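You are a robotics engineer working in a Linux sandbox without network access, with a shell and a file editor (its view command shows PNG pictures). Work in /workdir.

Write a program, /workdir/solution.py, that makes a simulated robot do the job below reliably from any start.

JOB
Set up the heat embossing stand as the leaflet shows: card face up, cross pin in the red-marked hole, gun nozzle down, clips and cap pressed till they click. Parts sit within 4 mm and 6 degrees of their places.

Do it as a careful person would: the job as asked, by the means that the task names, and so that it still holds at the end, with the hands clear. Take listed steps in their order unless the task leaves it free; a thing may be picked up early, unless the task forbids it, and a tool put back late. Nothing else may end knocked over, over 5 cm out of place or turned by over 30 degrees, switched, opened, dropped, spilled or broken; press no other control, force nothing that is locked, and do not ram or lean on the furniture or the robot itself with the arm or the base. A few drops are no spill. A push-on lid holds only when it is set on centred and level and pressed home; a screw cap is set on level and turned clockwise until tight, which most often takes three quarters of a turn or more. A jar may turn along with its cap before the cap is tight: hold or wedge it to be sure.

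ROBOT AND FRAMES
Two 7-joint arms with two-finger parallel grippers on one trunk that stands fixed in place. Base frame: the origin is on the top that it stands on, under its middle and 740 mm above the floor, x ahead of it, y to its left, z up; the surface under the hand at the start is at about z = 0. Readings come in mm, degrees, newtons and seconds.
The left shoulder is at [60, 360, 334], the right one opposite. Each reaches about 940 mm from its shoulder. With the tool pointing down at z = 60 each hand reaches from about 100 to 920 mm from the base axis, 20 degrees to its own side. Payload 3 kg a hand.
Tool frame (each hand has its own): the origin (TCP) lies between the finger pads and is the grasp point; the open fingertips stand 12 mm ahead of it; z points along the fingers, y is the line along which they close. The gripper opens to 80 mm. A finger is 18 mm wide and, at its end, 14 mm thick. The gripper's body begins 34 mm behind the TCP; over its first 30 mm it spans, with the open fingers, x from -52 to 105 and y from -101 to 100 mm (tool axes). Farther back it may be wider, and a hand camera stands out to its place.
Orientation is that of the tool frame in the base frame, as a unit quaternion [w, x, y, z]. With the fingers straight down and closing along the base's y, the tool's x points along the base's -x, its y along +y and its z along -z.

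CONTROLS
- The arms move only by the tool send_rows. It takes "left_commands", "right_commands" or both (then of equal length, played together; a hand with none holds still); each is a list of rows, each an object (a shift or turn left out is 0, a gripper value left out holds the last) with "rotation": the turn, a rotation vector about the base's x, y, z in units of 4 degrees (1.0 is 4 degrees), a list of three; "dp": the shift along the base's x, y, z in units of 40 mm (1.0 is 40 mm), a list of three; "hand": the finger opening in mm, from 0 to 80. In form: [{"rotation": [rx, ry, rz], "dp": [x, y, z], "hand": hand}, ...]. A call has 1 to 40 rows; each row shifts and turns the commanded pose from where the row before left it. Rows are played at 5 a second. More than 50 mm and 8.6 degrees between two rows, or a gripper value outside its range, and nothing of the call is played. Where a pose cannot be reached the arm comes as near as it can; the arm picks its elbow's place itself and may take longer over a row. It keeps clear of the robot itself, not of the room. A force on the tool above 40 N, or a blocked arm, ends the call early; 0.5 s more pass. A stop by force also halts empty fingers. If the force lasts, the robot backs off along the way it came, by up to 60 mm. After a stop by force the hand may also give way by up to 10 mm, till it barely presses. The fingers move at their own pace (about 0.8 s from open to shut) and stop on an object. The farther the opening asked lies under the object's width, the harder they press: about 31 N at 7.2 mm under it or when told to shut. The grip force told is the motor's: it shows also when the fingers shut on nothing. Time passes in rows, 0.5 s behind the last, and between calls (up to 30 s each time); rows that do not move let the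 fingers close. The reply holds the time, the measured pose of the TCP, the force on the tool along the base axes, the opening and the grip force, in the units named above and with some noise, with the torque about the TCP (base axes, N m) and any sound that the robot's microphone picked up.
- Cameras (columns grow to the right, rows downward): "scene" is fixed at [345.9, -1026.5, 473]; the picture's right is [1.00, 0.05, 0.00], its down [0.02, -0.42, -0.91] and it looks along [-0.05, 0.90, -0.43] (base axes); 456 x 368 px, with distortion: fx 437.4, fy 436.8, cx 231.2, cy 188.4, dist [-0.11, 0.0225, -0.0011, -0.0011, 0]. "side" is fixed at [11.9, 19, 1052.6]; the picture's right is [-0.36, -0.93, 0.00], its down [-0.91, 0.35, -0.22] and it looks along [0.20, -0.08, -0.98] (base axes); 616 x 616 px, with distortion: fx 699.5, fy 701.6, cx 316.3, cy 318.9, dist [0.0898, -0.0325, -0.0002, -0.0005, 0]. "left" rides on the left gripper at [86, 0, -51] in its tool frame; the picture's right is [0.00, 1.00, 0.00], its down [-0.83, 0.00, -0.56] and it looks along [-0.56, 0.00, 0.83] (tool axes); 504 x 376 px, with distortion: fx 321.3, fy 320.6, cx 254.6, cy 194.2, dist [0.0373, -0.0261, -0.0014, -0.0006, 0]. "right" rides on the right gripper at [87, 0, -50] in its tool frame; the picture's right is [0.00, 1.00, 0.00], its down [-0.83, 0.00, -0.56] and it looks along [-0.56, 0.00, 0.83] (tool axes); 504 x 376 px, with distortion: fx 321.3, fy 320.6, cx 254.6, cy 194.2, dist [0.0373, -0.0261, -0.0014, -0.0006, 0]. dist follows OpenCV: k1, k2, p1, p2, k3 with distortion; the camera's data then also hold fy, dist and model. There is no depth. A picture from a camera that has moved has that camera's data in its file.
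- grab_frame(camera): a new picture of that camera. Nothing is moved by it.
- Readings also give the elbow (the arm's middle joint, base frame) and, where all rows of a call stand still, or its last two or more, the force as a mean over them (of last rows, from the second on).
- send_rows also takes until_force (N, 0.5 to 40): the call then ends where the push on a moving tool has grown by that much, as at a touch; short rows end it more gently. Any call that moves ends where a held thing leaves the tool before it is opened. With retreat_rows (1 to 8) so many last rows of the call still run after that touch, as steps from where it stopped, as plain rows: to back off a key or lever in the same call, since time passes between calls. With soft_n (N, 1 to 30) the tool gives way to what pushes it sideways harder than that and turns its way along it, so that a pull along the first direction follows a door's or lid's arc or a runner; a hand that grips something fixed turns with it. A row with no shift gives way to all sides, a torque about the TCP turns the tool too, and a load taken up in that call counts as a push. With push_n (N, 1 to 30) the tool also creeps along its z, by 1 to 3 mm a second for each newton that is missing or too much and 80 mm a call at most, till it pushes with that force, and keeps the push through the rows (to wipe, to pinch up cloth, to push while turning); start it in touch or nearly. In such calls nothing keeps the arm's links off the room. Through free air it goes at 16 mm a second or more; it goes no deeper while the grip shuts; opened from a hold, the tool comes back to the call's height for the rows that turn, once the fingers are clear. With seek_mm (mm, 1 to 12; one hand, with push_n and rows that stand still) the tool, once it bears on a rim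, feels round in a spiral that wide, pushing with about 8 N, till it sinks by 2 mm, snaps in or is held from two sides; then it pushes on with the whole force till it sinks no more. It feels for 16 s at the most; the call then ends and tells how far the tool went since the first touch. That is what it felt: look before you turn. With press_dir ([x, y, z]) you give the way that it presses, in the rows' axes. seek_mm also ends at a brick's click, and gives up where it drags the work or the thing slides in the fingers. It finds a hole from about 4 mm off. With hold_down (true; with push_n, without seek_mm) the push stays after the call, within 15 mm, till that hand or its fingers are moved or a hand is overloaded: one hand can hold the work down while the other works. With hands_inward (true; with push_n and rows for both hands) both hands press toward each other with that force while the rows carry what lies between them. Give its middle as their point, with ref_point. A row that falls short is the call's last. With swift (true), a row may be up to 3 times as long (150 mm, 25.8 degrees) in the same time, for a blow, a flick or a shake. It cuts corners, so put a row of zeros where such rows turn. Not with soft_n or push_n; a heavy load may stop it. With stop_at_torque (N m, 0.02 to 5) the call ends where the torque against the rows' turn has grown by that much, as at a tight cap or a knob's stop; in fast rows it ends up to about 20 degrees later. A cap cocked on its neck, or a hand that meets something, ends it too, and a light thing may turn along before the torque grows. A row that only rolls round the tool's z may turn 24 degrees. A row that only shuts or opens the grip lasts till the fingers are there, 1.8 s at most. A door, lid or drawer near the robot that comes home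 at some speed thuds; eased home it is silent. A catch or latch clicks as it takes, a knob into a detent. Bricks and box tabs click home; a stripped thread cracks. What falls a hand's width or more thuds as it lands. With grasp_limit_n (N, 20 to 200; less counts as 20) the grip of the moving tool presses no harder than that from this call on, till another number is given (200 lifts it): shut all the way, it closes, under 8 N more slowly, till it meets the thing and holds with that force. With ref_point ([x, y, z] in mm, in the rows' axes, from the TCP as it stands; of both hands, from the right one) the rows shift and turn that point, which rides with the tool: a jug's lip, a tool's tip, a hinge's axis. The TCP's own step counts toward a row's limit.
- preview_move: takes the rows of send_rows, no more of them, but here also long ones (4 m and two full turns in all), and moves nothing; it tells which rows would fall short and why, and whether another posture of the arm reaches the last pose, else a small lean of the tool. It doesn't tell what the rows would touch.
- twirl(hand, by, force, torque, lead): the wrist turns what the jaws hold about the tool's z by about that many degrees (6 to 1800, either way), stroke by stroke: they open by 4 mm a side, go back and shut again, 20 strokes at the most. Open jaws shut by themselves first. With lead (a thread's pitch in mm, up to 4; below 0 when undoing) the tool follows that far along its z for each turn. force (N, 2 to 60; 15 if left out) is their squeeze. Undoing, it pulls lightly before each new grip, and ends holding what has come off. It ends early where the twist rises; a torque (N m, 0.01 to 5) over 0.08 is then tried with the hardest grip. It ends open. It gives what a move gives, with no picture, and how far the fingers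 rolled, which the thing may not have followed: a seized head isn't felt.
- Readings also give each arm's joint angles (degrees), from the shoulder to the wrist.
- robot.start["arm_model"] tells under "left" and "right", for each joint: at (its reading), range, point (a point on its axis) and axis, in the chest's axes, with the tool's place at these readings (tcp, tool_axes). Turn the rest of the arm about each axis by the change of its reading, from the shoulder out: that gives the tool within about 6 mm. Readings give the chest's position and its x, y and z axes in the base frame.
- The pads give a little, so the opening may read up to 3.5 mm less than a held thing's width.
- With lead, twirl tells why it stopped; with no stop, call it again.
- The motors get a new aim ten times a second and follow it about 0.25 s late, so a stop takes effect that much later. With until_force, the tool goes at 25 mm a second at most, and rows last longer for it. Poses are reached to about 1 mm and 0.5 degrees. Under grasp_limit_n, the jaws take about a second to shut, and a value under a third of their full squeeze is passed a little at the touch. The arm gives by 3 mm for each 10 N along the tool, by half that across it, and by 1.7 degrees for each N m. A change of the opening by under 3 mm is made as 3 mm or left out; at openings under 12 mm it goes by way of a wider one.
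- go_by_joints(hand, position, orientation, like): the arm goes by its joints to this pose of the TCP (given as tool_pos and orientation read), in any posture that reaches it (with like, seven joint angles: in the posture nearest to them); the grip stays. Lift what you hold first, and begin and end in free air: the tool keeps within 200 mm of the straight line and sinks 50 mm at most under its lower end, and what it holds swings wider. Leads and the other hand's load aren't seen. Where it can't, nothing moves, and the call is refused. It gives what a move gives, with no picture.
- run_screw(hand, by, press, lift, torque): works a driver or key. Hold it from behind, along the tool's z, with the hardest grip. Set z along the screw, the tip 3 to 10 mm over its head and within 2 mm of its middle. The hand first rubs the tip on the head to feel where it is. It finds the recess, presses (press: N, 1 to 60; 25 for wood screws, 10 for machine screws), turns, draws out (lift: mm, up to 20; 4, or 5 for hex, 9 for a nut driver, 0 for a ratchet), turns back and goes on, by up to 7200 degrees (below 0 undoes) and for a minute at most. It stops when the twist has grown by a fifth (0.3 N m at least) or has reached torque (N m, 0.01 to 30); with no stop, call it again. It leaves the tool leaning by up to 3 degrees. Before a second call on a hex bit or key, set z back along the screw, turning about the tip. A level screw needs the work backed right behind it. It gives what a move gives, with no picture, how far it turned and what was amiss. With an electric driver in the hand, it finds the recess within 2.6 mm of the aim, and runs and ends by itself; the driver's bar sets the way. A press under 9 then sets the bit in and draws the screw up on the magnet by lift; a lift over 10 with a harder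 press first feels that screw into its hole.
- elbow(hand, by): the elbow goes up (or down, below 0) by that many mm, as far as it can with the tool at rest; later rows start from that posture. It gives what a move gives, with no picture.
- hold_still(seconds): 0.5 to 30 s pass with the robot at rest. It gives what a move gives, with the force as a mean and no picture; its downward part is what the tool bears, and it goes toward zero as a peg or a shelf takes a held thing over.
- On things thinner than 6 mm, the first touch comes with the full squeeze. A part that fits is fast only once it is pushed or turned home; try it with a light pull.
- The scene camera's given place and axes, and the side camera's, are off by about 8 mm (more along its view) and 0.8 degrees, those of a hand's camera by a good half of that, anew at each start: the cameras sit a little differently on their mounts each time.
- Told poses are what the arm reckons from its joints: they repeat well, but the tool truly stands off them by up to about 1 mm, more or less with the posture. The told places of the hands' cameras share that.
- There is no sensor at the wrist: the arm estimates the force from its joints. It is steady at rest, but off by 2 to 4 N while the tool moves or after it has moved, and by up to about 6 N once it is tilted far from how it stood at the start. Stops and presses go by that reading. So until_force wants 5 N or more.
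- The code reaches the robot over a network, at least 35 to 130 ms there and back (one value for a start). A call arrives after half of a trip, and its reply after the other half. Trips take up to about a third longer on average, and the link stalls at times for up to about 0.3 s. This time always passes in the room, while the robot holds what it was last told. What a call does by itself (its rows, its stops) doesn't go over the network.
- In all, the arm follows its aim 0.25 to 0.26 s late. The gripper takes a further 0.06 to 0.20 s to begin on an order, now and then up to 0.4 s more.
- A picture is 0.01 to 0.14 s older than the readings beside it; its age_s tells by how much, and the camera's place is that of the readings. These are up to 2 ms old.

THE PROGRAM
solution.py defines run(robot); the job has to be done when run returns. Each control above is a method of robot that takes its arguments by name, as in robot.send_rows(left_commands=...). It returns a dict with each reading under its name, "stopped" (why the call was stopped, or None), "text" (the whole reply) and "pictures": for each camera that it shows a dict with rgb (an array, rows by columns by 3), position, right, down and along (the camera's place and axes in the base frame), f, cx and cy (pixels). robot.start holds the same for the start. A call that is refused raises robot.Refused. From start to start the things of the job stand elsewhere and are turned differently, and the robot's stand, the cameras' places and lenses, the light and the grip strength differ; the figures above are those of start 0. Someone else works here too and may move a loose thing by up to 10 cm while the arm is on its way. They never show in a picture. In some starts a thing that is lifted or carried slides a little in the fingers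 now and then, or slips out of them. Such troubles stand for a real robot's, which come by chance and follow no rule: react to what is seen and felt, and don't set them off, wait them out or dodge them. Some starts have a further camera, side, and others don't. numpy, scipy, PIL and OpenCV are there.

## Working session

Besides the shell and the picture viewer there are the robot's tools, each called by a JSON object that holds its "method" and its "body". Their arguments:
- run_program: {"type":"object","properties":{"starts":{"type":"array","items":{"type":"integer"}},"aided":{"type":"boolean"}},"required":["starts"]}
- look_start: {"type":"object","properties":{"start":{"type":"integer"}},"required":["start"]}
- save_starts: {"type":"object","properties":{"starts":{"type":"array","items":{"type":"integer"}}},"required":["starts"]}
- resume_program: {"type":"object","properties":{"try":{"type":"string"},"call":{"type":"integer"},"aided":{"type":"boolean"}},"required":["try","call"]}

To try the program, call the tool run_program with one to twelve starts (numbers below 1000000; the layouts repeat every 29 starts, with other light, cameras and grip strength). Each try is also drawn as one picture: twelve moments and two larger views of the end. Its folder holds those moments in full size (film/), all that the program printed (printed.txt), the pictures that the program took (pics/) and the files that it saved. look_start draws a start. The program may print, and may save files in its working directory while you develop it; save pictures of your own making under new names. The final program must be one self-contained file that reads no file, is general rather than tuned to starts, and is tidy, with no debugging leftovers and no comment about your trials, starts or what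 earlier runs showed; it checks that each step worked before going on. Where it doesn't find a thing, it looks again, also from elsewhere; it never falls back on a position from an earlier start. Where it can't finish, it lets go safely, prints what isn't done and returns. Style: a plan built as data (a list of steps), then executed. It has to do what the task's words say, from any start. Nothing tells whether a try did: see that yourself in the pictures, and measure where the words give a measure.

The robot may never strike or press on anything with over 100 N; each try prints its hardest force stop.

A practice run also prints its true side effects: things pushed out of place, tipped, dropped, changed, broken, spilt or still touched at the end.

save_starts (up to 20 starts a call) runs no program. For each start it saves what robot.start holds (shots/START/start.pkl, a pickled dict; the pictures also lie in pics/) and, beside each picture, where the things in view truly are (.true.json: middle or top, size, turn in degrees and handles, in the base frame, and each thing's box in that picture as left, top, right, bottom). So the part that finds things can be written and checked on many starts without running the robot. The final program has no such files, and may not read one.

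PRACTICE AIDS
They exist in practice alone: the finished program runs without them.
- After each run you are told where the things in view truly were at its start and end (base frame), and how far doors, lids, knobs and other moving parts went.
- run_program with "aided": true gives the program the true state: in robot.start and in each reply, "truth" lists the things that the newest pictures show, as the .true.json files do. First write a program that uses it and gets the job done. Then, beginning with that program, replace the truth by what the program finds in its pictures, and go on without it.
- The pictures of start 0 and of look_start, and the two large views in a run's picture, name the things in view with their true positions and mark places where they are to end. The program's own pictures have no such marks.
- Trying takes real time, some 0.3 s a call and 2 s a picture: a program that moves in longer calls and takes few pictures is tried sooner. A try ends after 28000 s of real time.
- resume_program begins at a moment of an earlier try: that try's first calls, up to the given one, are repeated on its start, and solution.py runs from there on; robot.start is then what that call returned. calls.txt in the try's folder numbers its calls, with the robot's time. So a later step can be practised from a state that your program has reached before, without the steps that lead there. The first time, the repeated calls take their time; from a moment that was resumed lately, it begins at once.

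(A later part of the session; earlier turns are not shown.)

```bash
cd /workdir && cat src/a_geometry.py src/b_shapes.py
```

```text
"""Set up the heat embossing stand as its leaflet shows.

Every part is described by a few prisms. The hand cameras find it by its colour and measure it by
fitting the edges of those prisms; the same prisms serve to plan grips and paths that touch nothing
else. Lengths are in mm, angles in degrees, forces in N; poses are 4 x 4 matrices in the base frame.
"""
import itertools
from contextlib import suppress
from copy import copy
from dataclasses import dataclass, field, replace
from functools import cache, cached_property

import cv2
import numpy as np
from scipy.spatial.transform import Rotation

X, Y, Z = np.eye(3)


class Trouble(Exception):
    """A step did not work; the text says what was seen or felt."""


# ---------------------------------------------------------------- poses

def unit(vectors):
    return vectors / np.maximum(np.linalg.norm(vectors, axis=-1, keepdims=True), 1e-9)


def dot(a, b):
    return (a * b).sum(-1)


def frame(rotation, position):
    pose = np.eye(4)
    pose[:3, :3], pose[:3, 3] = rotation, position
    return pose


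def shift(vector):
    return frame(np.eye(3), vector)


def turn(vector, about=(0, 0, 0)):
    """The turn by a rotation vector about a point."""
    rotation = Rotation.from_rotvec(np.radians(vector)).as_matrix()
    return frame(rotation, about - rotation @ about)


def inverse(pose):
    return frame(pose[:3, :3].T, -pose[:3, 3] @ pose[:3, :3])


def carry(pose, points):
    """Points of a frame as seen from outside it; for a stack of poses, once for each."""
    points = np.asarray(points)
    offset = pose[..., :3, 3] if points.ndim == 1 else pose[..., None, :3, 3]
    return points @ np.swapaxes(pose[..., :3, :3], -1, -2) + offset


def turn_between(start, end):
    return np.degrees(Rotation.from_matrix(end[:3, :3] @ start[:3, :3].T).as_rotvec())


def angle(a, b):
    return np.degrees(np.arccos(np.clip(dot(a, b), -1, 1)))


def swing(a, b):
    """The shortest rotation vector that takes direction a to direction b."""
    return unit(np.cross(a, b) + 1e-7 * Y) * angle(a, b)


def distance(a, b):
    return np.linalg.norm(a - b, axis=-1)


# ---------------------------------------------------------------- shapes

@dataclass(eq=False)
class Prism:
    """A box (size along x, y) or a round body (diameter at foot, top) along its part's z."""
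    round: bool
    size: tuple
    heights: tuple
    paint: str = None
    at: tuple = (0, 0)
    bore: float = 0
    bevel: float = 0
    edges: str = "top foot side"

    @cached_property
    def middle(self):
        return np.array([*self.at, np.mean(self.heights)])

    @cached_property
    def half(self):
        across = [max(self.size)] * 2 if self.round else self.size
        return np.array([*across, np.ptp(self.heights)]) / 2

    def outline(self, share, step, bore=False):
        """Points and outward normals round the prism at a share of its height."""
        z = self.heights[0] + share * np.ptp(self.heights)
        a, b = np.array((self.bore, self.bore) if bore else self.size) / 2
        if self.round:
            radius = a + share * (b - a)
            turns = np.linspace(0, 2 * np.pi, max(10, int(6.3 * radius / step)), endpoint=False)
            normals = np.c_[np.cos(turns), np.sin(turns), 0 * turns]
            points = radius * normals
        else:
            points, normals = [], []
            for normal, along, out, half in ((X, Y, a, b), (Y, X, b, a)):
                count = int(2 * half / step) + 1
                run = (np.arange(count)[:, None] - (count - 1) / 2) * 2 * half / (count + 0.4)
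                for sign in (1, -1):
                    points.append(sign * out * normal + run * along)
                    normals.append(np.tile(sign * normal, (count, 1)))
            points, normals = np.vstack(points), np.vstack(normals)
        return points + [*self.at, z], -normals if bore else normals

    def skin(self, step):
        """Points all over the surface."""
        shares = np.linspace(0, 1, int(2 * self.half[2] / step) + 2)
        points = [self.outline(share, step)[0] for share in shares]
        inner = self.bore / 2 / self.half[0]
        count = int((1 - inner) * min(self.half[:2]) / step) + 1
        for share, scale in itertools.product((0, 1), (np.arange(count) + 0.5) / count):
            scale = inner + (1 - inner) * scale
            rim = self.outline(share, step / scale)[0]
            points.append(self.middle + (rim - self.middle) * [scale, scale, 1])
        return np.vstack(points)

    def contour(self, eye, step):
        """Points and tangents of the edges that may show, and whether each is an outline."""
        found = []
        for name, share, up in (("top", 1, Z), ("foot", 0, -Z)):
            for bore in {False, self.bore > 0} if name in self.edges else ():
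                points, normals = self.outline(share, step, bore)
                tangents, rays = np.cross(normals, up), eye - points
                outer = (dot(normals, rays) > 0) != (rays @ up > 0)
                if self.bevel and not bore:
                    bulge = unit(np.cross(tangents, rays))
                    bulge *= np.sign(dot(bulge, normals + up))[:, None]
                    bulge = np.where(outer[:, None], bulge, unit(normals + up))
                    points = points + self.bevel * (bulge - normals - up)
                keep = outer | (self.bevel < 1.2) | bore
                found.append((points[keep], tangents[keep], outer[keep]))
        if "side" in self.edges:
            height = 2 * self.half[2]
            count = int(height / step) + 1
            shares = 0.5 + ((np.arange(count)[:, None] + 0.5) / count - 0.5) * (0.9 - 2 * self.bevel / height)
            axis = np.array([*self.at, self.heights[0]]) + shares * height * Z
            eye = eye - [*self.at, self.heights[0]]
            if self.round:
                foot, slope = self.size[0] / 2, (self.size[1] - self.size[0]) / 2 / height
                share = (foot + slope * eye[2]) / max(np.hypot(*eye[:2]), 1e-6)
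                for sign in (1, -1) if abs(share) < 0.99 else ():
                    heading = np.arctan2(eye[1], eye[0]) + sign * np.arccos(share)
                    out = np.array([np.cos(heading), np.sin(heading), 0])
                    found.append((axis + (foot + slope * height * shares) * out,
                                  np.tile(unit(Z + slope * out), (count, 1)), np.full(count, True)))
            else:
                for signs in itertools.product((1, -1), repeat=2):
                    facing = eye[:2] * signs > self.half[:2]
                    found.append((axis + [*(self.half[:2] * signs), 0], np.tile(Z, (count, 1)),
                                  np.full(count, facing[0] != facing[1])))
        return found

    def crossing(self, starts, rays, half):
        """Where rays enter and leave an endless prism of this kind and half size."""
        if self.round:
            a, b = dot(rays, rays), dot(starts, rays)
            root = np.sqrt(np.maximum(b * b - a * (dot(starts, starts) - half[0] ** 2), 0))
            return (-b - root) / a, (-b + root) / a
        low, high = (-half - starts) / rays, (half - starts) / rays
        return np.minimum(low, high).max(1), np.maximum(low, high).min(1)

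    def hides(self, points, eye, grow):
        """Which of the points the prism, grown by so much, hides from the eye."""
        starts, rays = points - self.middle, eye - points + 1e-7
        half = self.half + grow - 0.35 * self.bevel
        if self.round:
            half[:2] -= np.ptp(self.size) / 2
        low, high = (-half[2] - starts[:, 2]) / rays[:, 2], (half[2] - starts[:, 2]) / rays[:, 2]
        enter, leave = self.crossing(starts[:, :2], rays[:, :2], half[:2])
        enter = np.maximum(np.maximum(enter, np.minimum(low, high)), 0)
        leave = np.minimum(np.minimum(leave, np.maximum(low, high)), 1)
        hidden = leave > enter
        if self.bore:
            low, high = self.crossing(starts[:, :2], rays[:, :2], np.full(2, self.bore / 2 - grow))
            hidden &= (low > enter) | (high < leave)
        return hidden

    def gap(self, points):
        """The distance of points from the prism, below zero within it."""
        over = np.abs(points - self.middle)
        if self.round:
            over = np.c_[np.hypot(over[:, 0], over[:, 1]), over[:, 2]] - self.half[1:]
        else:
            over = over - self.half
        return np.linalg.norm(np.maximum(over, 0), axis=1) + np.minimum(over.max(1), 0)


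def box(length, width, low, high, paint=None, **more):
    return Prism(False, (length, width), (low, high), paint, **more)


def tube(diameter, low, high, paint=None, top=None, **more):
    return Prism(True, (diameter, top or diameter), (low, high), paint, **more)


def hexagon(middle, radius):
    """Points and tangents along the sides of a flat hexagon, in the form of a contour."""
    normals = np.repeat([turn(heading * Z)[:3, 1] for heading in range(0, 360, 60)], 4, 0)
    tangents = np.cross(normals, Z)
    shares = np.tile([-0.36, -0.12, 0.12, 0.36], 6)[:, None]
    return middle + radius * (normals + shares * tangents), tangents, np.full(len(normals), False)


@dataclass(eq=False)
class Shape:
    """Prisms, and the edges of what is printed on them."""
    prisms: list
    marks: tuple = ()

    @cached_property
    def bounds(self):
        return (np.min([p.middle - p.half for p in self.prisms], 0),
                np.max([p.middle + p.half for p in self.prisms], 0))

    @cached_property
    def middle(self):
        return np.mean(self.bounds, 0)

    @cached_property
    def radius(self):
        return distance(*self.bounds) / 2

    @cached_property
    def step(self):
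        return 1.5 + self.radius / 25

    @cached_property
    def skin(self):
        """Points on the surface and the paint at each."""
        skins = [(prism.skin(2 * self.step), prism.paint) for prism in self.prisms]
        return (np.vstack([points for points, _ in skins]),
                np.concatenate([[paint or ""] * len(points) for points, paint in skins]))

    def contour(self, eye):
        found = [edge for prism in self.prisms for edge in prism.contour(eye, self.step)]
        return [np.concatenate(column) for column in zip(*found, *self.marks)]

    def hides(self, points, eye, grow):
        return np.any([prism.hides(points, eye, grow) for prism in self.prisms], 0)

    def gap(self, points):
        return np.min([prism.gap(points) for prism in self.prisms], 0)


@dataclass(eq=False)
class Body:
    """A shape at a pose."""
    shape: Shape
    pose: np.ndarray

    @property
    def middle(self):
        return carry(self.pose, self.shape.middle)

    @property
    def points(self):
        return carry(self.pose, self.shape.skin[0])

    def moved(self, motion):
        return Body(self.shape, motion @ self.pose)

    def hides(self, points, eye, grow):
        back = inverse(self.pose)
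        return self.shape.hides(carry(back, points), carry(back, eye), grow)

    def gap(self, points):
        """The distance of points from the body, below zero within it."""
        return self.shape.gap(carry(inverse(self.pose), points))

    def close(self, points, reach):
        """The indices of the points that may lie within reach of the body."""
        middle, half = self.middle, np.abs(self.pose[:3, :3]) @ np.ptp(self.shape.bounds, axis=0) / 2 + reach
        found = np.flatnonzero(points[:, 2] < middle[2] + half[2])
        for axis in (1, 0):
            found = found[np.abs(points[found, axis] - middle[axis]) < half[axis]]
        return found


# ---------------------------------------------------------------- the kit

PLATE = 14
RINGS = [(-50, -86), (0, -86), (50, -86)]
SEAT = (-28, 35)
STUDS = [(-28, -18), (-28, 88)]
SOCKET = (48, 35)
HOLES = [62, 87, 112]
POWDERS = ["gold", "copper", "silver"]
HOLDER_REACH = 76

BASE = Shape(
    [box(149.6, 229.2, 0, PLATE, "slate", bevel=0.8),
     box(32.6, 32.6, PLATE, 43, "slate", at=SOCKET, bore=20.8, edges="top side")]
    + [tube(42, PLATE, 21.8, at=ring, bore=33) for ring in RINGS]
    + [prism for stud in STUDS for prism in (
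        box(39.7, 15.7, PLATE, 19, at=stud, edges="top"),
        tube(16, 19, 25, at=stud, edges="top"),
        tube(5.8, 25, 32, at=stud, edges="top"))]
    + [box(3, 12, PLATE, 17, at=(SEAT[0] + x, SEAT[1] + y), edges="top")
       for x in (-30.6, 30.6) for y in (-36, 36)])
TILE = Shape([box(56, 88, 0, 8, "white", bevel=0.8)])
CARD = Shape([box(54, 80, 0, 3, "black")], [hexagon((0, y, 3), radius) for y in (-9, 9) for radius in (15.75, 17.05)])
CLIP = Shape([tube(34.2, 0, 3, "red", bevel=0.6), tube(18, 3, 18, "red", bevel=2.2, edges="top side")])
POTS = {powder: Shape([tube(32, 0, 27, powder, bevel=1.2, edges="foot side"),
                       tube(34.2, 27, 37.4, "white", bevel=0.8),
                       tube(26.8, 37, 37.6, powder, edges="top")]) for powder in POWDERS}
COLUMN = Shape([box(19.8, 19.8, 0, 150, "steel"), tube(8, 150, 157.6, "steel", edges="top side")])
PIN = Shape([tube(18, 0, 16, "orange", bevel=0.95), tube(5.6, 16, 53, "steel", edges="side"),
             tube(5.6, 53, 56, top=2, edges="top")])
HOLDER = Shape([box(30.5, 30.5, 0, 32, "black", bore=20.6),
                box(36, 13.5, 0, 15.8, "black", at=(-32.5, 0), edges="top foot"),
                tube(54, 0, 15.8, "black", at=(-HOLDER_REACH, 0), bore=37.8)])
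CAP = Shape([tube(28, 0, 8, "black", bevel=1.2, edges="foot"), tube(28, 2, 16, "black", bevel=3, edges="top side")])
GUN = Shape([tube(19, 0, 26, "steel", top=33.5, edges="foot side"),
             tube(37, 26, 44, "teal", edges="foot side"), tube(46, 44, 150, "teal"),
             tube(46, 150, 190, "black", bevel=7, edges="top side")])
BOARD = Shape([box(330, 780, 0, 9, "purple", edges="top")])
LEAFLET_FOOT = Shape([box(15, 420, 0, 1, "wood", at=(-7.5, 0)), box(15, 420, 0, 1, "white", at=(7.5, 0))])
LEAFLET = Shape([box(315, 440, -60, 4, at=(150, 0))])
LEAFLET_SLOPE = 61

BLOCK = Shape([box(37, 37, 0, 22, "wood", bore=22)])
CHOCKS = Shape([box(6, 28, 0, 3, at=(11, 0)), box(10, 22, 0, 6.5, at=(44, 0))])
RAILS = Shape([box(150, 56, 0, 7, at=(115, 0))])
RIBS = Shape([box(46, 72, 0, 6)])

# ---------------------------------------------------------------- how the parts are gripped

DOWN = turn(180 * Y)
ROUND = range(0, 360, 10)


def grips(points, headings, tilts, backs=(0,)):
    """Tool poses in a part's frame, with their costs; in each list the earlier entries are the better."""
    return [(shift(point) @ turn(heading * Z) @ turn(tilt * Y) @ DOWN @ shift(-back * Z),
             0.25 * first + 0.3 * second + 0.015 * abs(abs(tilt) - tilts[0]))
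            for first, point in enumerate(points) for second, back in enumerate(backs)
            for tilt in tilts for heading in headings]


def both_ways(*tilts):
    return [sign * tilt for tilt in tilts for sign in (1, -1)[:1 + (tilt != 0)]]


@dataclass(eq=False)
class Kind:
    """A sort of part: how it may rest and be gripped, the turns that leave it the same, its play in the stand."""
    shape: Shape
    leans: tuple
    width: float
    grips: list
    spins: tuple = (0,)
    squeeze: float = 200
    dig: float = 0
    rest: Shape = None
    play: tuple = None
    sags: tuple = (0,)


def on_axis(*heights):
    return [(0, 0, height) for height in heights]


KINDS = {
    "gun": Kind(GUN, (90,), 46, grips(on_axis(105, 115, 95), [0], both_ways(*range(90, 54, -5)), (0, 3)),
                ROUND, rest=RAILS),
    "holder": Kind(HOLDER, (0,), 13.5, grips([(-31, 0, z) for z in (15, 17, 19)], [0, 180],
                                             both_ways(*range(0, 46, 5))), play=(0.5, 0.5, 0.5, 0.7, 1.5, 2)),
    "card": Kind(CARD, (0,), 54, grips([(0, y, 13.1) for y in both_ways(0, 12, 23, 33)], [90, 270],
                                       both_ways(0, 12, 24), (0, 1.7, 2.8)), squeeze=20, dig=2.6, rest=RIBS),
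    "tile": Kind(TILE, (0,), 56, grips([(0, y, 13.7) for y in both_ways(0, 10, 18, 27, 34)], [90, 270],
                                       both_ways(*range(0, 49, 8)), (0, 1, 2, 3.5)), (0, 180)),
    "column": Kind(COLUMN, (0, 90), 20, grips(on_axis(136), [0, 90, 180, 270], both_ways(*range(0, 91, 10))),
                   rest=BLOCK, play=(0.6, 0.6, 0.01, 0.01, 0.01, 1.5), sags=(0, 0.6, 1.2, 1.8, 2.4)),
    "pin": Kind(PIN, (90,), 18, grips(on_axis(8, 6), [0], [130, 137, 123, 116, 90, -90], (5, 6.5, 8, 9.5)),
                range(0, 360, 5), rest=CHOCKS),
    "clip": Kind(CLIP, (0,), 18, grips(on_axis(17, 19, 21), [0], both_ways(*range(0, 61, 10))), ROUND),
    **{powder + " pot": Kind(POTS[powder], (0, 88), 34, grips(on_axis(31), [0], both_ways(*range(0, 85, 6))), ROUND)
       for powder in POWDERS},
    "cap": Kind(CAP, (0,), 28, grips(on_axis(14.5, 16.5, 18.5), [0], both_ways(*range(0, 61, 10))), ROUND)}

# ---------------------------------------------------------------- the robot and its room

SIDES = {"left": 1, "right": -1}
SHOULDER = np.array([60, 360, 334])
CAMERA = shift([86, 0, -50]) @ turn(-34.2 * Y) @ turn(90 * Z)
FINGERTIP = 12
PAD_CORNER = np.array([9.0, 9.35, 10.0])


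def fingers(gap):
    """Both fingers in the tool frame."""
    return Shape([box(length, width, low, high, at=(0, side * (gap / 2 + out)))
                  for side in (1, -1) for length, width, out, low, high in (
                      (18, 14, 7, -7, FINGERTIP), (19, 13, 13.5, -20, -7), (21, 16, 18, -36, -20))])


PALM = Shape([box(48, 204, -60, -35), box(66, 204, -110, -60), box(28, 34, -86, -46, at=(-39, 0)),
              box(38, 28, -88, -48, at=(89, 0)), box(40, 20, -115, -74, at=(52, 0))])
WRIST = tube(110, -270, -110)
TABLE, *ROOM = [Body(Shape([prism]), np.eye(4)) for prism in (
    box(3000, 3000, -500, 0), box(1000, 3000, 0, 1000, at=(1245, 0)), box(3000, 1000, 0, 1000, at=(0, 1095)),
    tube(108, 0, 52), box(164, 62, 0, 102, at=(-9, 0)), box(122, 52, 0, 1000, at=(-50, 0)),
    *(tube(176, 0, 420, at=SHOULDER[:2] * [1, side]) for side in SIDES.values()))]


@cache
def hand_points(gap):
    """Points on the hand in the tool frame, and the room that each one needs."""
    tips = np.vstack([prism.skin(7) for prism in fingers(gap).prisms])
    palm = np.vstack([prism.skin(14) for prism in PALM.prisms])
    palm, wrist = palm[(palm[:, 2] > -90) & (PALM.gap(palm) > -1)], WRIST.skin(30)
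    return (np.vstack([tips, palm, wrist]),
            np.r_[np.interp(tips[:, 2], (-20, FINGERTIP), (3, 1)), [6] * len(palm), [12] * len(wrist)])
```

```bash
cd /workdir && cat src/c_vision.py src/d_finding.py
```

```text
# ---------------------------------------------------------------- pictures

PAINTS = {"purple": (94, 78, 98), "wood": (136, 117, 88), "black": (49, 46, 47), "slate": (63, 63, 64),
          "steel": (112, 104, 106), "silver": (123, 120, 124), "white": (150, 144, 141),
          "red": (122, 45, 40), "copper": (135, 78, 60), "orange": (145, 88, 48),
          "gold": (150, 118, 62), "teal": (60, 112, 117)}
WARM = ("gold", "copper", "red")


def hues(colours):
    """Two opponent hues and the brightness, all as logarithms."""
    red, green, blue = np.moveaxis(np.log(np.asarray(colours, np.float32) + 8), -1, 0)
    return np.stack([red - green, green - blue, (red + green + blue) / 3], -1)


def likeness(tones, paint):
    """How much tones look like a paint, from 0 to 1; the warm paints must also beat their rivals."""
    def match(name):
        tone = hues(PAINTS[name])
        spread = np.float32([0.09 + 0.16 * np.hypot(*tone[:2])] * 2 + [0.45])
        return 1 / (1 + np.square(np.square((tones - tone) / spread).sum(-1) / 2))

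    if paint in WARM:
        return match(paint) ** 2 / np.max([match(name) for name in (*WARM, "wood")], 0)
    return match(paint)


def lookup(image, pixels):
    pixels = np.asarray(pixels, np.float32)
    return cv2.remap(image, pixels[..., 0], pixels[..., 1], cv2.INTER_LINEAR, borderMode=cv2.BORDER_REPLICATE)


@dataclass(eq=False)
class Mount:
    """How a hand camera truly sits, in the frame that it is told to have."""
    pose: np.ndarray = field(default_factory=lambda: np.eye(4))


class View:
    """One picture of a hand camera."""

    def __init__(self, picture, gap, mount):
        self.image = picture["rgb"].astype(np.float32)
        axes = np.transpose([picture["right"], picture["down"], picture["along"]])
        self.told = frame(Rotation.from_matrix(axes).as_matrix(), picture["position"])
        self.focal = np.array([picture["f"], picture.get("fy", picture["f"])])
        self.centre = np.array([picture["cx"], picture["cy"]])
        self.lens = picture.get("dist", [0] * 5)
        self.tool, self.gap, self.mount = self.told @ inverse(CAMERA), gap, mount
        self.fingers = Body(fingers(gap + 3.5), self.tool)

    @property
    def camera(self):
        return self.told @ self.mount.pose

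    @property
    def eye(self):
        return self.camera[:3, 3]

    def scale(self, point):
        """Pixels for each mm at a point."""
        return self.focal[0] / max(distance(self.eye, point), 80)

    def project(self, points):
        """The pixels of points, and whether they lie within the picture."""
        x, y, depth = np.moveaxis(carry(inverse(self.camera), points), -1, 0)
        x, y = x / np.maximum(depth, 1), y / np.maximum(depth, 1)
        k1, k2, p1, p2, k3 = self.lens
        square = np.minimum(x * x + y * y, 1.5)
        scale = 1 + square * (k1 + square * (k2 + square * k3))
        pixels = np.stack([x * scale + 2 * p1 * x * y + p2 * (square + 2 * x * x),
                           y * scale + 2 * p2 * x * y + p1 * (square + 2 * y * y)], -1) * self.focal + self.centre
        size = np.array(self.image.shape[1::-1])
        return pixels, (depth > 25) & (square < 1.5) & ((pixels > 3) & (pixels < size - 4)).all(-1)

    def sees(self, points, body=None, others=()):
        """Which points are in the picture and hidden neither by their own body nor by others."""
        eye = self.eye
        seen = self.project(points)[1]
        if not seen.any():
            return seen
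        seen &= ~self.fingers.hides(points, eye, 1.0)
        if body:
            seen &= ~body.hides(points, eye, -0.2)
        for other in others:
            ray = unit(other.middle - eye)
            if distance(points - eye, (points - eye) @ ray[:, None] * ray).min() < 1.6 * other.shape.radius:
                seen &= ~other.hides(points, eye, -0.1)
        return seen

    @cached_property
    def tones(self):
        """The hues of the picture, freed of the light that falls on the board and the table."""
        tones = hues(cv2.GaussianBlur(self.image, (0, 0), 0.8))
        purple, wood = hues(PAINTS["purple"]), hues(PAINTS["wood"])
        cast = np.zeros(3)
        for width in (0.2, 0.12):
            masks = [distance(tones[..., :2] - cast[:2], paint[:2]) < width for paint in (purple, wood)]
            light = np.where(masks[0][..., None], tones - purple, tones - wood)
            ground = masks[0] | masks[1]
            if ground.mean() > 0.03:
                cast = np.median(light[ground], 0)
        ground &= tones[..., 2] > cast[2] + purple[2] - 0.6
        small = cv2.resize(np.dstack([light - cast, np.ones(ground.shape)]) * ground[..., None], None,
                           fx=0.125, fy=0.125, interpolation=cv2.INTER_AREA)
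        small = cv2.resize(cv2.GaussianBlur(small, (0, 0), 3), ground.shape[::-1])
        return (tones - cast - small[..., :3] / (small[..., 3:] + 0.03)).astype(np.float32)

    def trace(self, points, tangents):
        """Pixels of edge points, their normals there, and pixels moved for each mm that a point moves."""
        pixels = self.project(points)[0]
        normals = unit(self.project(points + 0.1 * tangents)[0] - pixels)[:, ::-1] * [1, -1]
        across = unit(np.cross(tangents, points - self.eye))
        return pixels, normals, across * dot(self.project(points + 0.1 * across)[0] - pixels, normals)[:, None] * 10

    def edges(self, body, others=()):
        """The points and tangents of the body's edges that show here, and what each counts."""
        points, tangents, outer = body.shape.contour(carry(inverse(body.pose), self.eye))
        points, tangents = carry(body.pose, points), tangents @ body.pose[:3, :3].T
        seen = self.sees(points, body, others)
        return points[seen], tangents[seen], np.where(outer, 1, 0.5)[seen]

    def search(self, pixels, normals, reach):
        """How far along its normal the best edge lies from each pixel, and how clear it is."""
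        steps = np.arange(-reach - 2, reach + 2.01, 0.5)
        line = pixels[:, None] + steps[:, None] * normals[:, None]
        along = normals[:, None, ::-1] * [1, -1]
        profile = sum(lookup(self.image, line + side * along) for side in (-1.2, 0, 1.2)) / 3
        window = (profile[:, 2:] + profile[:, 1:-1] + profile[:, :-2]) / 3
        contrast, steps = distance(window[:, 4:], window[:, :-4]), steps[4:-4]
        peaks = (contrast[:, 1:-1] >= contrast[:, 2:]) & (contrast[:, 1:-1] >= contrast[:, :-2])
        clearness = contrast[:, 1:-1] / np.sqrt(profile[:, 4:-4].mean(-1) + 10)
        best = np.argmax(peaks * np.tanh(clearness / SAT) * np.exp(-np.square(steps / reach)), 1)
        rows = np.arange(len(best))
        before, peak, after = (contrast[rows, best + k] for k in range(3))
        offsets = steps[best] + np.clip(0.25 * (before - after) / np.minimum(before - 2 * peak + after, -1e-6),
                                        -0.25, 0.25)
        return offsets, peaks[rows, best] * np.clip((clearness[rows, best] - 0.5) / 1.5, 0, 1)


# ---------------------------------------------------------------- fitting edges

MODEL_ERROR = 0.35
SAT = 3


def levers(points, slopes, pivot):
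    """Pixels that edge points move for each mm of shift and each degree of turn about a pivot."""
    return np.c_[slopes, np.radians(np.cross(points - pivot, slopes))]


def solve(rows, offsets, weights, prior, done, scale):
    """The robust least-squares step; prior holds the inverse spreads, done the way gone so far."""
    step = np.zeros(rows.shape[1])
    stiffness = prior.T @ prior
    for widen in (3, 2, 1.4, 1, 1):
        weighted = rows.T * weights / (1 + np.square((offsets - rows @ step) / (scale * widen)))
        step = np.linalg.solve(weighted @ rows + stiffness, weighted @ offsets - stiffness @ done)
    return step


def fit(body, views, spread, others=(), reach=6, axes=np.eye(3), pivot=None):
    """Move a body onto the edges in the views; spread says how far it may shift and turn."""
    pivot = body.middle if pivot is None else pivot
    prior = np.kron(np.eye(2), axes.T) * (2 / np.array(spread, float))[:, None]
    done = np.zeros(6)
    for span in (reach, reach, reach / 2, 0.7, 0.3):
        columns = []
        for view in views:
            points, tangents, counts = view.edges(body, others)
            if len(points):
                scale = view.scale(body.middle)
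                spots, normals, slopes = view.trace(points, tangents)
                offsets, clear = view.search(spots, normals, round(1.6 + span * scale))
                noise = np.hypot(0.95, MODEL_ERROR * scale)
                columns.append((levers(points, slopes, pivot) / noise, offsets / noise, clear * counts))
        if not columns:
            break
        step = solve(*map(np.concatenate, zip(*columns)), prior, done, 0.5 + span / 5)
        body = body.moved(shift(step[:3]) @ turn(step[3:], pivot))
        pivot, done = pivot + step[:3], done + step
    return body


def paint_share(view, points, paints):
    """How well each point shows its paint."""
    tones, shares = lookup(view.tones, view.project(points)[0][None])[0], np.zeros(len(points))
    for paint in set(paints):
        shares[paints == paint] = likeness(tones[paints == paint], paint)
    return shares


def agreement(body, views, others=()):
    """How well the views bear out the body's edges and its paints, from 0 to 1."""
    edges = expected = 0
    shares, shown = np.zeros((2, len(body.points)))
    skin, paints = body.points, body.shape.skin[1]
    for view in views:
        points, tangents, counts = view.edges(body, others)
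        if len(points):
            noise = 1.2 * np.hypot(0.95, MODEL_ERROR * view.scale(body.middle))
            offsets, clear = view.search(*view.trace(points, tangents)[:2], round(noise + 1))
            edges += counts @ (clear * np.exp(-np.square(offsets / noise)))
            expected += counts.sum()
            seen = view.sees(skin, body, others) & (paints != "")
            if seen.any():
                shares[seen] += paint_share(view, skin[seen], paints[seen])
                shown += seen
    worst = min((shares[paints == paint].sum() + 1.5) / (shown[paints == paint].sum() + 5) for paint in set(paints))
    return edges / (expected + 4) * min(1, worst / 0.3) ** 0.5


# ---------------------------------------------------------------- calibrating the hand cameras

def pad_edges(gap):
    """Edges of the dark finger pads in the tool frame: points, tangents, and directions into the pad."""
    run = np.linspace(0, 1, 8)[:, None]
    found = []
    for side in (1, -1):
        corner = (PAD_CORNER + gap / 2 * Y) * [1, side, 1]
        found += [(corner - (1 + 6 * run) * side * Y, side * Y, -Z), (corner - (1 + 8 * run) * Z, Z, -side * Y)]
    return [np.vstack([np.broadcast_to(edge[k], (8, 3)) for edge in found]) for k in range(3)]


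def finger_view(views):
    """A view in which the fingers stay and their changing background is averaged away."""
    view = View.__new__(View)
    view.__dict__.update(views[0].__dict__)
    view.image = np.median([each.image for each in views], 0).astype(np.float32)
    return view


def find_fingers(view):
    """Shift the camera's mount till the pads lie where the picture shows them."""
    points, _, inward = pad_edges(view.gap)
    brightness = np.log(cv2.GaussianBlur(view.image.mean(-1), (0, 0), 1.2) + 10)
    for step, count in ((1, 20), (0.25, 6)):
        shifts = step * np.array(list(itertools.product(range(-count, count + 1), repeat=3)))
        score = 0
        for point, into in zip(points, inward):
            outside, inside = (lookup(brightness, view.project(
                carry(view.tool, point + side * step * into) - shifts @ view.camera[:3, :3].T)[0].reshape(-1, 2 * count + 1, 2))
                for side in (-1, 1))
            score = score + np.minimum(outside - inside, 0.8).ravel()
        view.mount.pose = view.mount.pose @ shift(shifts[np.argmax(score)])


def calibrate(base, views):
    """Fit the base and the mounts of the cameras together; the finger pads anchor each mount."""
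    mounts = list({view.mount: None for view in views})
    pads = [finger_view([view for view in views if view.mount is mount]) for mount in mounts]
    prior = np.diag([0.01, 0.01, 0.01, 50, 50, 0.01] + ([0.1] * 3 + [2] * 3) * len(mounts))
    done = np.zeros(len(prior))
    for pixels in (10, 7, 5, 3, 2, 2):
        columns = []
        for view in views + pads:
            if view in pads:
                points, tangents, _ = pad_edges(view.gap)
                points, tangents, counts = carry(view.tool, points), tangents @ view.tool[:3, :3].T, 20
            else:
                points, tangents, counts = view.edges(base)
            if len(points):
                spots, normals, slopes = view.trace(points, tangents)
                offsets, clear = view.search(spots, normals, min(pixels, 3) if view in pads else pixels)
                rows = np.zeros((len(points), len(mounts) + 1, 6))
                rows[:, 0] = levers(points, slopes, base.middle) * (view not in pads)
                rows[:, 1 + mounts.index(view.mount)] = -levers(points, slopes, view.eye) @ np.kron(
                    np.eye(2), view.camera[:3, :3])
                columns.append((rows.reshape(len(points), -1), offsets, clear * counts))
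        step = solve(*map(np.concatenate, zip(*columns)), prior, done, 0.2 + pixels / 6)
        done += step
        base = base.moved(shift(step[:3]) @ turn(step[3:6], base.middle))
        for mount, change in zip(mounts, step[6:].reshape(-1, 6)):
            mount.pose = mount.pose @ shift(change[:3]) @ turn(change[3:])
    return base


# ---------------------------------------------------------------- finding things

CELL = 3
WORKTOP = (np.array([30, -620]), np.array([690, 540]))


def floor_height(floors, points):
    """The height of the table, the board or the base's plate under each point."""
    heights = np.zeros(len(points))
    for floor in floors:
        plate = floor.shape.prisms[0]
        within = (np.abs(carry(inverse(floor.pose), points)[:, :2]) < plate.half[:2]).all(1)
        heights[within] = np.maximum(heights[within], floor.pose[2, 3] + plate.heights[1])
    return heights


def set_on(floors, body):
    points = body.points
    return body.moved(shift(Z * np.max(floor_height(floors, points) - points[:, 2])))


def seen_from_above(views, region, height, paints):
    """Maps of how much the level at this height looks like each paint, and the map's points."""
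    x, y = np.meshgrid(*(np.arange(low, high, CELL) for low, high in zip(*region)), indexing="ij")
    points = np.dstack([x, y, np.full(x.shape, height)]).astype(float)
    maps, total = {paint: np.zeros(x.shape) for paint in paints}, np.full(x.shape, 1e-3)
    for view in views:
        pixels, seen = view.project(points)
        if seen.any():
            seen[seen] = view.sees(points[seen])
            weight, tones = unit(view.eye - points[seen])[:, 2] ** 6, lookup(view.tones, pixels)[seen]
            total[seen] += weight
            for paint in paints:
                maps[paint][seen] += weight * likeness(tones, paint)
    return {paint: np.float32(image / total) for paint, image in maps.items()}, points


def stencil(body):
    """For each paint, a filter that answers to the body's look from above."""
    count = int(np.abs(body.points[:, :2]).max() / CELL) + 4
    x, y = np.meshgrid(*[np.arange(-count, count + 1.0) * CELL] * 2, indexing="ij")
    back = inverse(body.pose)
    below, eye = carry(back, np.c_[x.ravel(), y.ravel(), np.full(x.size, -300)]), carry(back, 1e6 * Z)
    shown = np.full(x.size, "-", object)
    for prism in sorted(body.shape.prisms, key=lambda p: carry(body.pose, p.middle + p.half[2] * Z)[2]):
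        shown[prism.hides(below, eye, 0.35 * prism.bevel)] = prism.paint
    shown = shown.reshape(x.shape)
    inside = shown != "-"
    rim = cv2.dilate(np.uint8(inside), np.ones((7, 7), np.uint8)) > cv2.dilate(np.uint8(inside), None)
    return {paint: np.float32((shown == paint) / inside.sum() - 0.6 * (shown == paint).sum() / inside.sum() * rim / rim.sum())
            for paint in set(shown[inside]) - {None}}


def likely_places(shape, lean, yaws, views, region=WORKTOP, others=(), count=4):
    """The bodies of this shape, leaning so and about at the board's height, that best match by colour."""
    body = Body(shape, turn(lean * Y) @ shift(-shape.middle))
    body = body.moved(shift(Z * (6 - body.points[:, 2].min())))
    widest = max(shape.prisms, key=lambda p: p.half[0] * p.half[1])
    height = max(carry(body.pose, widest.middle + end * widest.half[2] * Z)[2] for end in (1, -1))
    maps, points = seen_from_above(views, region, height, {p.paint for p in shape.prisms} - {None})
    scores = np.array([sum(cv2.filter2D(maps[paint], -1, kernel, borderType=cv2.BORDER_REPLICATE)
                           for paint, kernel in stencil(body.moved(turn(yaw * Z))).items()) for yaw in yaws])
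    for other in others:
        gaps = other.gap(points.reshape(-1, 3) * [1, 1, 0] + other.middle * Z)
        scores[:, gaps.reshape(points.shape[:2]) < 8] = -1
    found = []
    for _ in range(count):
        k, i, j = np.unravel_index(np.argmax(scores), scores.shape)
        found.append(body.moved(shift(points[i, j] * [1, 1, 0]) @ turn(yaws[k] * Z)))
        alike = np.abs((yaws - yaws[k] + 180) % 360 - 180) < 50
        scores[np.ix_(alike, np.abs(np.arange(scores.shape[1]) - i) < 6, np.abs(np.arange(scores.shape[2]) - j) < 6)] = -1
    return found


def measure(guess, leans, views, floors, others, reach=6):
    """The best explanation of the views near a guess, resting flat if that will do, and its score."""
    def levelled(body):
        axis = body.pose[:3, 2]
        rest = np.radians(min(leans, key=lambda lean: abs(lean - angle(axis, Z))))
        wanted = np.cos(rest) * Z + np.sin(rest) * unit(axis * [1, 1, 0] + 1e-6 * X)
        return body.moved(turn(swing(axis, wanted), body.middle))

    def rated(body, spread, reach, bonus=0):
        body = fit(body, views, spread, others, reach)
        if set_on(floors, body).middle[2] > body.middle[2] + 0.5:
            body = fit(set_on(floors, body), views, (6, 6, 0.01, 0.01, 0.01, 5), others, 4)
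        return body, agreement(body, views, others) * (1 + bonus)

    views = [view for view in views if view.project(guess.middle)[1]]
    views = sorted(views, key=lambda view: distance(view.eye, guess.middle))[:5]
    free = (8, 8, 8, 15, 15, 15)
    found = [rated(guess, free, reach)]
    flat = set_on(floors, levelled(guess))
    drop = flat.points[:, 2].min() - floor_height(floors, flat.points)
    if drop.max() > 3 and found[0][1] > 0.2:
        downhill = unit((flat.points[drop > 3].mean(0) - flat.middle) * [1, 1, 0])
        for tilt in np.array([0.5, 1]) * min(35, 900 / guess.shape.radius):
            found.append(rated(set_on(floors, flat.moved(turn(tilt * np.cross(Z, downhill), flat.middle))), free, reach))
    level = levelled(max(found, key=lambda each: each[1])[0])
    found.append(rated(level, (3, 3, 3, 0.01, 0.01, 5), 3, 0.04))
    found.append(rated(set_on(floors, level), (3, 3, 0.01, 0.01, 0.01, 5), 3, 0.08))
    return max(found, key=lambda each: each[1])


def search(shape, leans, views, floors, others, region=WORKTOP, guesses=()):
    """The best match for a shape near the guesses or anywhere in the region, and its score."""
    found = [(None, 0)] + [measure(guess, leans, views, floors, others, 8) for guess in guesses]
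    things = [other for other in others if other not in floors]
    for lean in leans:
        plain = lean % 180 == 0 and all(prism.round for prism in shape.prisms)
        yaws = np.arange(0, 360, 360 if plain else min(15, 500 / shape.radius))
        for guess in likely_places(shape, lean, yaws, views, region, things, 5):
            body, score = measure(set_on(floors, guess), leans, views, floors, others, 8)
            if all(thing.gap(body.middle[None]) > 2 for thing in things):
                found.append((body, score))
    return max(found, key=lambda each: each[1])
```

```bash
cd /workdir && cat src/e_arm.py src/f_scene.py
```

```text
# ---------------------------------------------------------------- moving an arm

def posture(side, tools):
    """For tool poses, about how an arm with its elbow up stands: its reach and its three wrist joints."""
    shoulder, axis = SHOULDER * [1, side, 1], tools[..., :3, 2]
    flange = wrist = tools[..., :3, 3] - 212 * axis
    for _ in range(4):
        out, reach = unit(wrist - shoulder), distance(wrist, shoulder)
        normal = unit(np.cross(Z, out))
        droop = (np.arccos(np.clip((reach ** 2 + 47600) / (786 * reach), -1, 1)) + 0.21)[..., None]
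        forearm = np.cos(droop) * out - np.sin(droop) * np.cross(out, normal)
        back = unit(dot(forearm, axis)[..., None] * axis - forearm + 0.7 * np.cross(normal, axis))
        wrist = flange + 88 * back
    spin = side * np.degrees(np.arctan2(dot(back, tools[..., :3, 1]), dot(back, tools[..., :3, 0])))
    bend = np.degrees(np.arctan2(-dot(forearm, back), dot(forearm, axis)))
    return reach, angle(np.cross(axis, back), normal), bend, (spin + 225) % 360 - 180


def strain(value, easy, limit):
    """Nothing while a value is easy, rising to one at its limit, and endless beyond."""
    share = np.maximum((value - easy) / (limit - easy), 0)
    return np.where(share > 1, np.inf, share ** 2)


def awkwardness(side, tools):
    reach, roll, bend, spin = posture(side, tools)
    clearance = distance(carry(tools, -110 * Z)[..., :2], SHOULDER[:2] * [1, -side])
    return (2 * strain(clearance, 280, 140) + 2 * strain(reach, 560, 705) + 3 * strain(reach, 380, 250)
            + 2 * strain(roll, 40, 150) + 3 * strain(bend, 25, -24) + strain(np.abs(spin), 0, 156)
            + 2 * strain(angle(tools[..., :3, 2], -Z), 0, 100))


def line(start, end, length=45, degrees=8, twist=0):
    """Poses from start to end in even steps, with so many whole extra turns about the tool's z."""
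    bow = swing(start[:3, 2], end[:3, 2])
    roll = turn_between(turn(bow) @ start, end) @ end[:3, 2] + 360 * twist
    count = int(max(distance(start[:3, 3], end[:3, 3]) / length, np.hypot(np.linalg.norm(bow), roll) / degrees)) + 1
    return [frame((turn(share * bow) @ start @ turn(share * roll * Z))[:3, :3],
                  start[:3, 3] + share * (end[:3, 3] - start[:3, 3])) for share in np.arange(1, count + 1) / count]


def sweep(side, start, end):
    """The line from start to end that keeps the last joint of the wrist within its range."""
    def excursion(poses):
        return np.abs(np.unwrap(posture(side, np.array([start] + poses))[3], period=360)).max()

    return min((line(start, end, twist=twist) for twist in (0, 1, -1)), key=excursion)


def backed(tool, length):
    return tool @ shift(-length * Z)


def near(a, b, length, degrees):
    return distance(a[:3, 3], b[:3, 3]) < length and np.linalg.norm(turn_between(a, b)) < degrees


class Arm:
    """One arm with its hand and camera."""

    def __init__(self, robot, name):
        self.robot, self.name, self.side = robot, name, SIDES[name]
        self.mount, self.load, self.clicks, self.shunned = Mount(), None, 0, []
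        self.parking = frame(DOWN[:3, :3], [480, 420 * self.side, 480])
        self.bias, self.looks = np.zeros(3), 0
        self.read(robot.start)
        self.view(robot.start)

    def read(self, reply):
        w, x, y, z = reply[self.name + "_orientation"]
        self.pose = frame(Rotation.from_quat([x, y, z, w]).as_matrix(), reply[self.name + "_tool_pos"] + self.bias)
        self.gap = reply[self.name + "_finger_gap"]
        self.elbow = np.array(reply[self.name + "_elbow"])
        return reply

    def view(self, reply):
        """The reply's picture; its place also shows the bias of the tool's told position."""
        view = View(reply["pictures"][self.name], self.gap, self.mount)
        self.looks += 1
        change = (view.tool[:3, 3] - self.pose[:3, 3]) / self.looks
        self.bias, self.pose = self.bias + change, shift(change) @ self.pose
        return view

    def look(self):
        self.send([{}] * 2)
        return self.view(self.robot.grab_frame(camera=self.name))

    def rows(self, poses):
        return [{"dp": ((b[:3, 3] - a[:3, 3]) / 40).tolist(), "rotation": (turn_between(a, b) / 4).tolist()}
                for a, b in zip([self.pose] + poses, poses)]

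    def send(self, rows, **options):
        """Play rows; tell whether the call was stopped."""
        try:
            reply = self.read(self.robot.send_rows(**{self.name + "_commands": rows}, **options))
        except self.robot.Refused as refusal:
            raise Trouble(f"the {self.name} arm refused a move ({refusal})") from refusal
        self.clicks += any(sound in str(reply.get("heard")) for sound in ("snap", "click"))
        if self.load and self.gap < self.load.kind.width - 6:
            part, self.load = self.load, None
            body = Body(part.kind.shape, self.pose @ part.in_hand)
            part.body, part.lost = body.moved(shift((20 - body.middle[2]) * Z)), True
            raise Trouble(f"the {part.name} has left the fingers")
        return reply["stopped"] is not None

    def reaches(self, poses):
        """Whether the arm can follow these poses from where it is."""
        rows = self.rows(poses[::-len(poses) // 39][::-1])
        try:
            reply = self.robot.preview_move(**{self.name + "_commands": rows})
        except self.robot.Refused:
            return False
        return not any("would fall short" in key for key in reply)

    def follow(self, poses, opening=None):
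        """Go through free air."""
        rows = self.rows(poses)
        if opening:
            rows[0]["hand"] = float(opening)
        for first in range(0, len(rows), 40):
            if self.send(rows[first:first + 40]):
                raise Trouble(f"the {self.name} arm was stopped on its way")
        if not near(self.pose, poses[-1], 4, 2) and near(self.pose, poses[-1], 30, 10):
            self.send(self.rows(line(self.pose, poses[-1], 10)) + [{}])
        if not near(self.pose, poses[-1], 6, 3):
            raise Trouble(f"the {self.name} arm fell short")

    def raise_elbow(self):
        """The elbow swivels aside from move to move; bring it back over the line from shoulder to wrist."""
        shoulder = SHOULDER * [1, self.side, 1]
        if abs((self.elbow - shoulder) @ unit(np.cross(Z, carry(self.pose, -212 * Z) - shoulder))) > 70:
            with suppress(self.robot.Refused):
                self.read(self.robot.elbow(hand=self.name, by=300))

    def settle(self, pose, tip):
        """Come to rest at a pose close by, as exactly as the arm can at this point of the tool's frame."""
        for within in np.arange(0.4, 0.9, 0.07):
            if near(self.pose @ shift(tip), pose @ shift(tip), within, within):
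                return
            rows = self.rows(line(self.pose, pose, 10, 3))
            self.send(rows + [{}])

    def feel(self, pose, step=2.0, force=7):
        """Go straight toward a pose till something is touched; tell whether it was."""
        return self.send(self.rows(line(self.pose, pose, max(step, distance(self.pose[:3, 3], pose[:3, 3]) / 39))),
                         until_force=force)

    def wiggle(self, axes):
        """Bear lightly along the third axis and circle a little, so that a part held up on a rim drops in."""
        pressed = shift(2 * axes[:, 2]) @ self.pose
        self.send(self.rows([shift(radius * axes @ [np.cos(phase), np.sin(phase), 0])
                             @ turn(0.6 * radius * np.sin(1.5 * phase) * axes[:, 2], pressed[:3, 3]) @ pressed
                             for radius in (0.7, 1.4) for phase in np.arange(10) * np.pi / 5] + [pressed]),
                  until_force=20)

    def press(self, direction, step=1.0):
        """Push along a direction till a click is heard or the force stops the arm, then ease off."""
        start, clicks = self.pose, self.clicks
        for depth in np.arange(2 * step, 24, 2 * step):
            if self.send([{"dp": (step / 40 * direction).tolist()}] * 2):
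                return
            if self.clicks > clicks:
                break
        lead = depth - (self.pose[:3, 3] - start[:3, 3]) @ direction
        self.send([{"dp": (-lead / 40 * direction).tolist()}, {}])

    def open(self, opening):
        self.load = None
        self.send([{"hand": float(min(opening, 80))}] + [{}] * 2)

    def shut(self, squeeze=200):
        self.send([{"hand": 0.0}] + [{}] * 3, grasp_limit_n=squeeze)

    def aimed(self, point, heading, tilt, length):
        """The tool pose that shows a point in the middle of the picture, from so far."""
        tool = turn(heading * Z) @ turn(tilt * Y) @ DOWN
        return shift(point - carry(tool @ CAMERA, length * Z)) @ tool


# ---------------------------------------------------------------- what is known of the worktop

FOUND = 0.36
CONFIRMED = 0.42
STEADY = 0.06


@dataclass(eq=False)
class Part:
    """A thing of the kit, where it is (if lost: where it was last), and the pictures taken since it came there."""
    name: str
    kind: Kind
    body: Body = None
    views: list = field(default_factory=list)
    in_hand: np.ndarray = None
    place: "Place" = None
    lost: bool = True
    clicked: bool = False
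    sag: float = 0


def redness(points, views, body):
    """How much redder than green these points of a body show; unseen ones count as faintly red."""
    points = carry(body.pose, points)
    seen = [lookup(view.image, view.project(points)[0][None])[0, view.sees(points, body)] for view in views]
    red, green, _ = np.vstack(seen + [[135, 100, 100]]).sum(0)
    return np.log(red / green)


def patch(x, y, z):
    return np.array(list(itertools.product(x, y, z)), float)


def card_facing(body, views):
    """The card's pose with its copper hexagon toward its -y."""
    half = patch(range(-18, 19), range(-28, -9), [3])
    return max((Body(CARD, body.pose @ turn(spin * Z)) for spin in (0, 180)), key=lambda b: redness(half, views, b))


def red_band(body, views, height):
    return redness(patch([-10], range(-7, 8), np.arange(-2, 3) + height), views, body)


def column_facing(body, views):
    """The column's pose with its red band toward its -x."""
    return max((Body(COLUMN, body.pose @ turn(spin * Z)) for spin in (0, 90, 180, 270)),
               key=lambda b: max(red_band(b, views, height) for height in HOLES))


class Scene:
    """Both arms, the parts, and all else that is in the way."""

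    def __init__(self, robot):
        self.arms = [Arm(robot, name) for name in SIDES]
        self.parts = {name: Part(name, kind) for key, kind in KINDS.items()
                      for name in (["first clip", "second clip"] if key == "clip" else [key])}
        self.base = Part("base", None)
        self.board, self.fixtures, self.walls, self.region = None, [TABLE], list(ROOM), WORKTOP
        self.base_height = None

    @property
    def floors(self):
        return [self.board, self.base.body]

    def others(self, part=None):
        """The things other than this part that are known to be on the worktop."""
        return [each.body for each in (self.base, *self.parts.values()) if not each.lost and each is not part]

    def things(self, part=None):
        """All on the worktop that this part and the hands must keep off, lost parts at their last places too."""
        return self.fixtures + [each.body for each in (self.base, *self.parts.values())
                                if each.body and each is not part]

    def obstacles(self, part=None):
        return self.walls + self.things(part)

    def without(self, part):
        scene = copy(self)
        scene.parts = {name: each for name, each in self.parts.items() if each is not part}
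        return scene

    def find_stand(self, views):
        """Find the board, the base and the leaflet, and calibrate the cameras on the base."""
        yaws = np.arange(-10, 10.1, 1)
        self.board = set_on([], likely_places(BOARD, 0, yaws, views, count=1)[0])
        base = calibrate(search(BASE, [0], views, [self.board], [])[0], views)
        if agreement(base, views) < 0.25:
            raise Trouble("the base was not found")
        self.base.body, self.base.lost, self.base_height = base, False, base.pose[2, 3]
        self.board = fit(self.board, views, (8, 8, 0.01, 0.01, 0.01, 2), [base])
        foot = set_on([], likely_places(LEAFLET_FOOT, 0, yaws, views, count=1)[0])
        self.fixtures.append(self.board)
        self.walls.append(Body(LEAFLET, foot.pose @ turn(-LEAFLET_SLOPE * Y)))
        if foot.middle[0] > base.middle[0]:
            self.region = (WORKTOP[0], np.array([foot.middle[0] + 10, WORKTOP[1][1]]))

    def find_at_start(self, part, views):
        """Find a part as it is laid out, and note the rest that it lies on."""
        if part.kind.rest is BLOCK:
            corners = self.board.points[:, :2]
            body, score = search(Shape(COLUMN.prisms + BLOCK.prisms), [0], views, [self.board], self.others(part),
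                                 (corners.min(0) + 20, corners.max(0) - 20))
            self.note(part, body, score, views)
        if not part.body:
            self.find(part, views, [self.board], self.region)
        if part.body and part.kind.rest:
            pose = part.body.pose
            ahead = pose[:3, 0] if pose[2, 2] > 0.7 else pose[:3, 2]
            self.fixtures.append(Body(part.kind.rest, frame(
                turn(np.degrees(np.arctan2(ahead[1], ahead[0])) * Z)[:3, :3], [*pose[:2, 3], BOARD.bounds[1][2]])))

    def find(self, part, views, floors, region):
        last = [part.body] if part.body else []
        self.note(part, *search(part.kind.shape, part.kind.leans, views, floors, self.others(part), region, last), views)

    def note(self, part, body, score, views):
        """Take a match for the part if it is good enough."""
        facing = {CARD: card_facing, COLUMN: column_facing}.get(part.kind.shape, lambda body, views: body)
        if score > FOUND:
            part.body, part.views, part.lost = facing(body, views), list(views), False

    def refine(self, part, view):
        """Measure a resting part anew with a closer view; tell whether it is there."""
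        others = self.others(part)
        for views in (part.views + [view], [view]):
            body, _ = measure(part.body, part.kind.leans, views, self.floors, others, 5)
            if agreement(body, [view], others) > FOUND:
                part.body, part.views = body, views
                return True
        return False

    def missing(self, view):
        """The loose parts that this view should show well and does not."""
        found = []
        for part in self.parts.values():
            if not (part.lost or part.place) and distance(part.body.middle, view.eye) < 300:
                others, points = self.others(part), part.body.points
                if view.sees(points, None, others).mean() > 0.7:
                    if agreement(fit(part.body, [view], [4] * 6, others, 4), [view], others) < FOUND / 2:
                        found.append(part)
        return found

    def confirm(self, part, views):
        """Measure a part that was set down, and tell whether it shows; it has stayed put unless the views differ."""
        others = self.others(part)
        stayed = fit(part.body, views, (1.5, 1.5, 1, 2, 2, 2), others, 3)
        moved, _ = measure(part.body, part.kind.leans, views, self.floors, others, 7)
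        score, body = max((agreement(stayed, views, others), stayed), (0.85 * agreement(moved, views, others), moved),
                          key=lambda each: each[0])
        if score > CONFIRMED:
            part.body, part.views = body, list(views)
        return score > CONFIRMED

    def displace(self, part, body):
        """Give a part a new pose; what is placed on it goes along."""
        motion, part.body = body.pose @ inverse(part.body.pose), body
        for guest in self.parts.values():
            if guest.place and guest.place.host is part:
                self.displace(guest, guest.body.moved(motion))

    def take_up_play(self, part, views):
        """Measure how a placed part sits within its play, and how far it sags toward the holder's ring."""
        kind, others = part.kind, self.others(part)
        seats = {sag: Body(kind.shape, part.place.goal @ turn(-sag * Y, 15 * Z)) for sag in kind.sags}
        fits = {sag: fit(seat, views, kind.play, others, 2, pivot=seat.pose[:3, 3]) for sag, seat in seats.items()}
        scores = {sag: agreement(fits[sag], views, others) - STEADY * abs(sag - part.sag) for sag in fits}
        if max(scores.values()) > 0.25:
            part.sag = max(scores, key=scores.get)
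            self.displace(part, fits[part.sag])

    def track(self, views):
        """Measure the stand again, so that it is known as these views show it."""
        base = self.base.body.moved(shift((self.base_height - self.base.body.pose[2, 3]) * Z))
        self.displace(self.base, fit(base, views, (1, 1, 0.7, 0.05, 0.05, 0.7), self.others(self.base), 3))
        for part in (self.parts["column"], self.parts["holder"]):
            if part.place:
                self.take_up_play(part, views)

    def follow_load(self, arm):
        arm.load.body = Body(arm.load.kind.shape, arm.pose @ arm.load.in_hand)

    def measure_load(self, arm, view):
        """Measure how the part sits in the fingers, where it may have slid."""
        self.follow_load(arm)
        part, others = arm.load, self.others(arm.load)
        fits = [fit(part.body, [view], spread, others, reach, arm.pose[:3, :3], arm.pose[:3, 3])
                for spread, reach in (((1, 0.5, 0.7, 0.7, 2, 0.7), 3), ((5, 0.5, 5, 1, 10, 1), 8))]
        scores = np.array([agreement(body, [view], others) for body in fits]) * [1.1, 1]
        part.body = fits[np.argmax(scores)]
        part.in_hand = inverse(arm.pose) @ part.body.pose
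```

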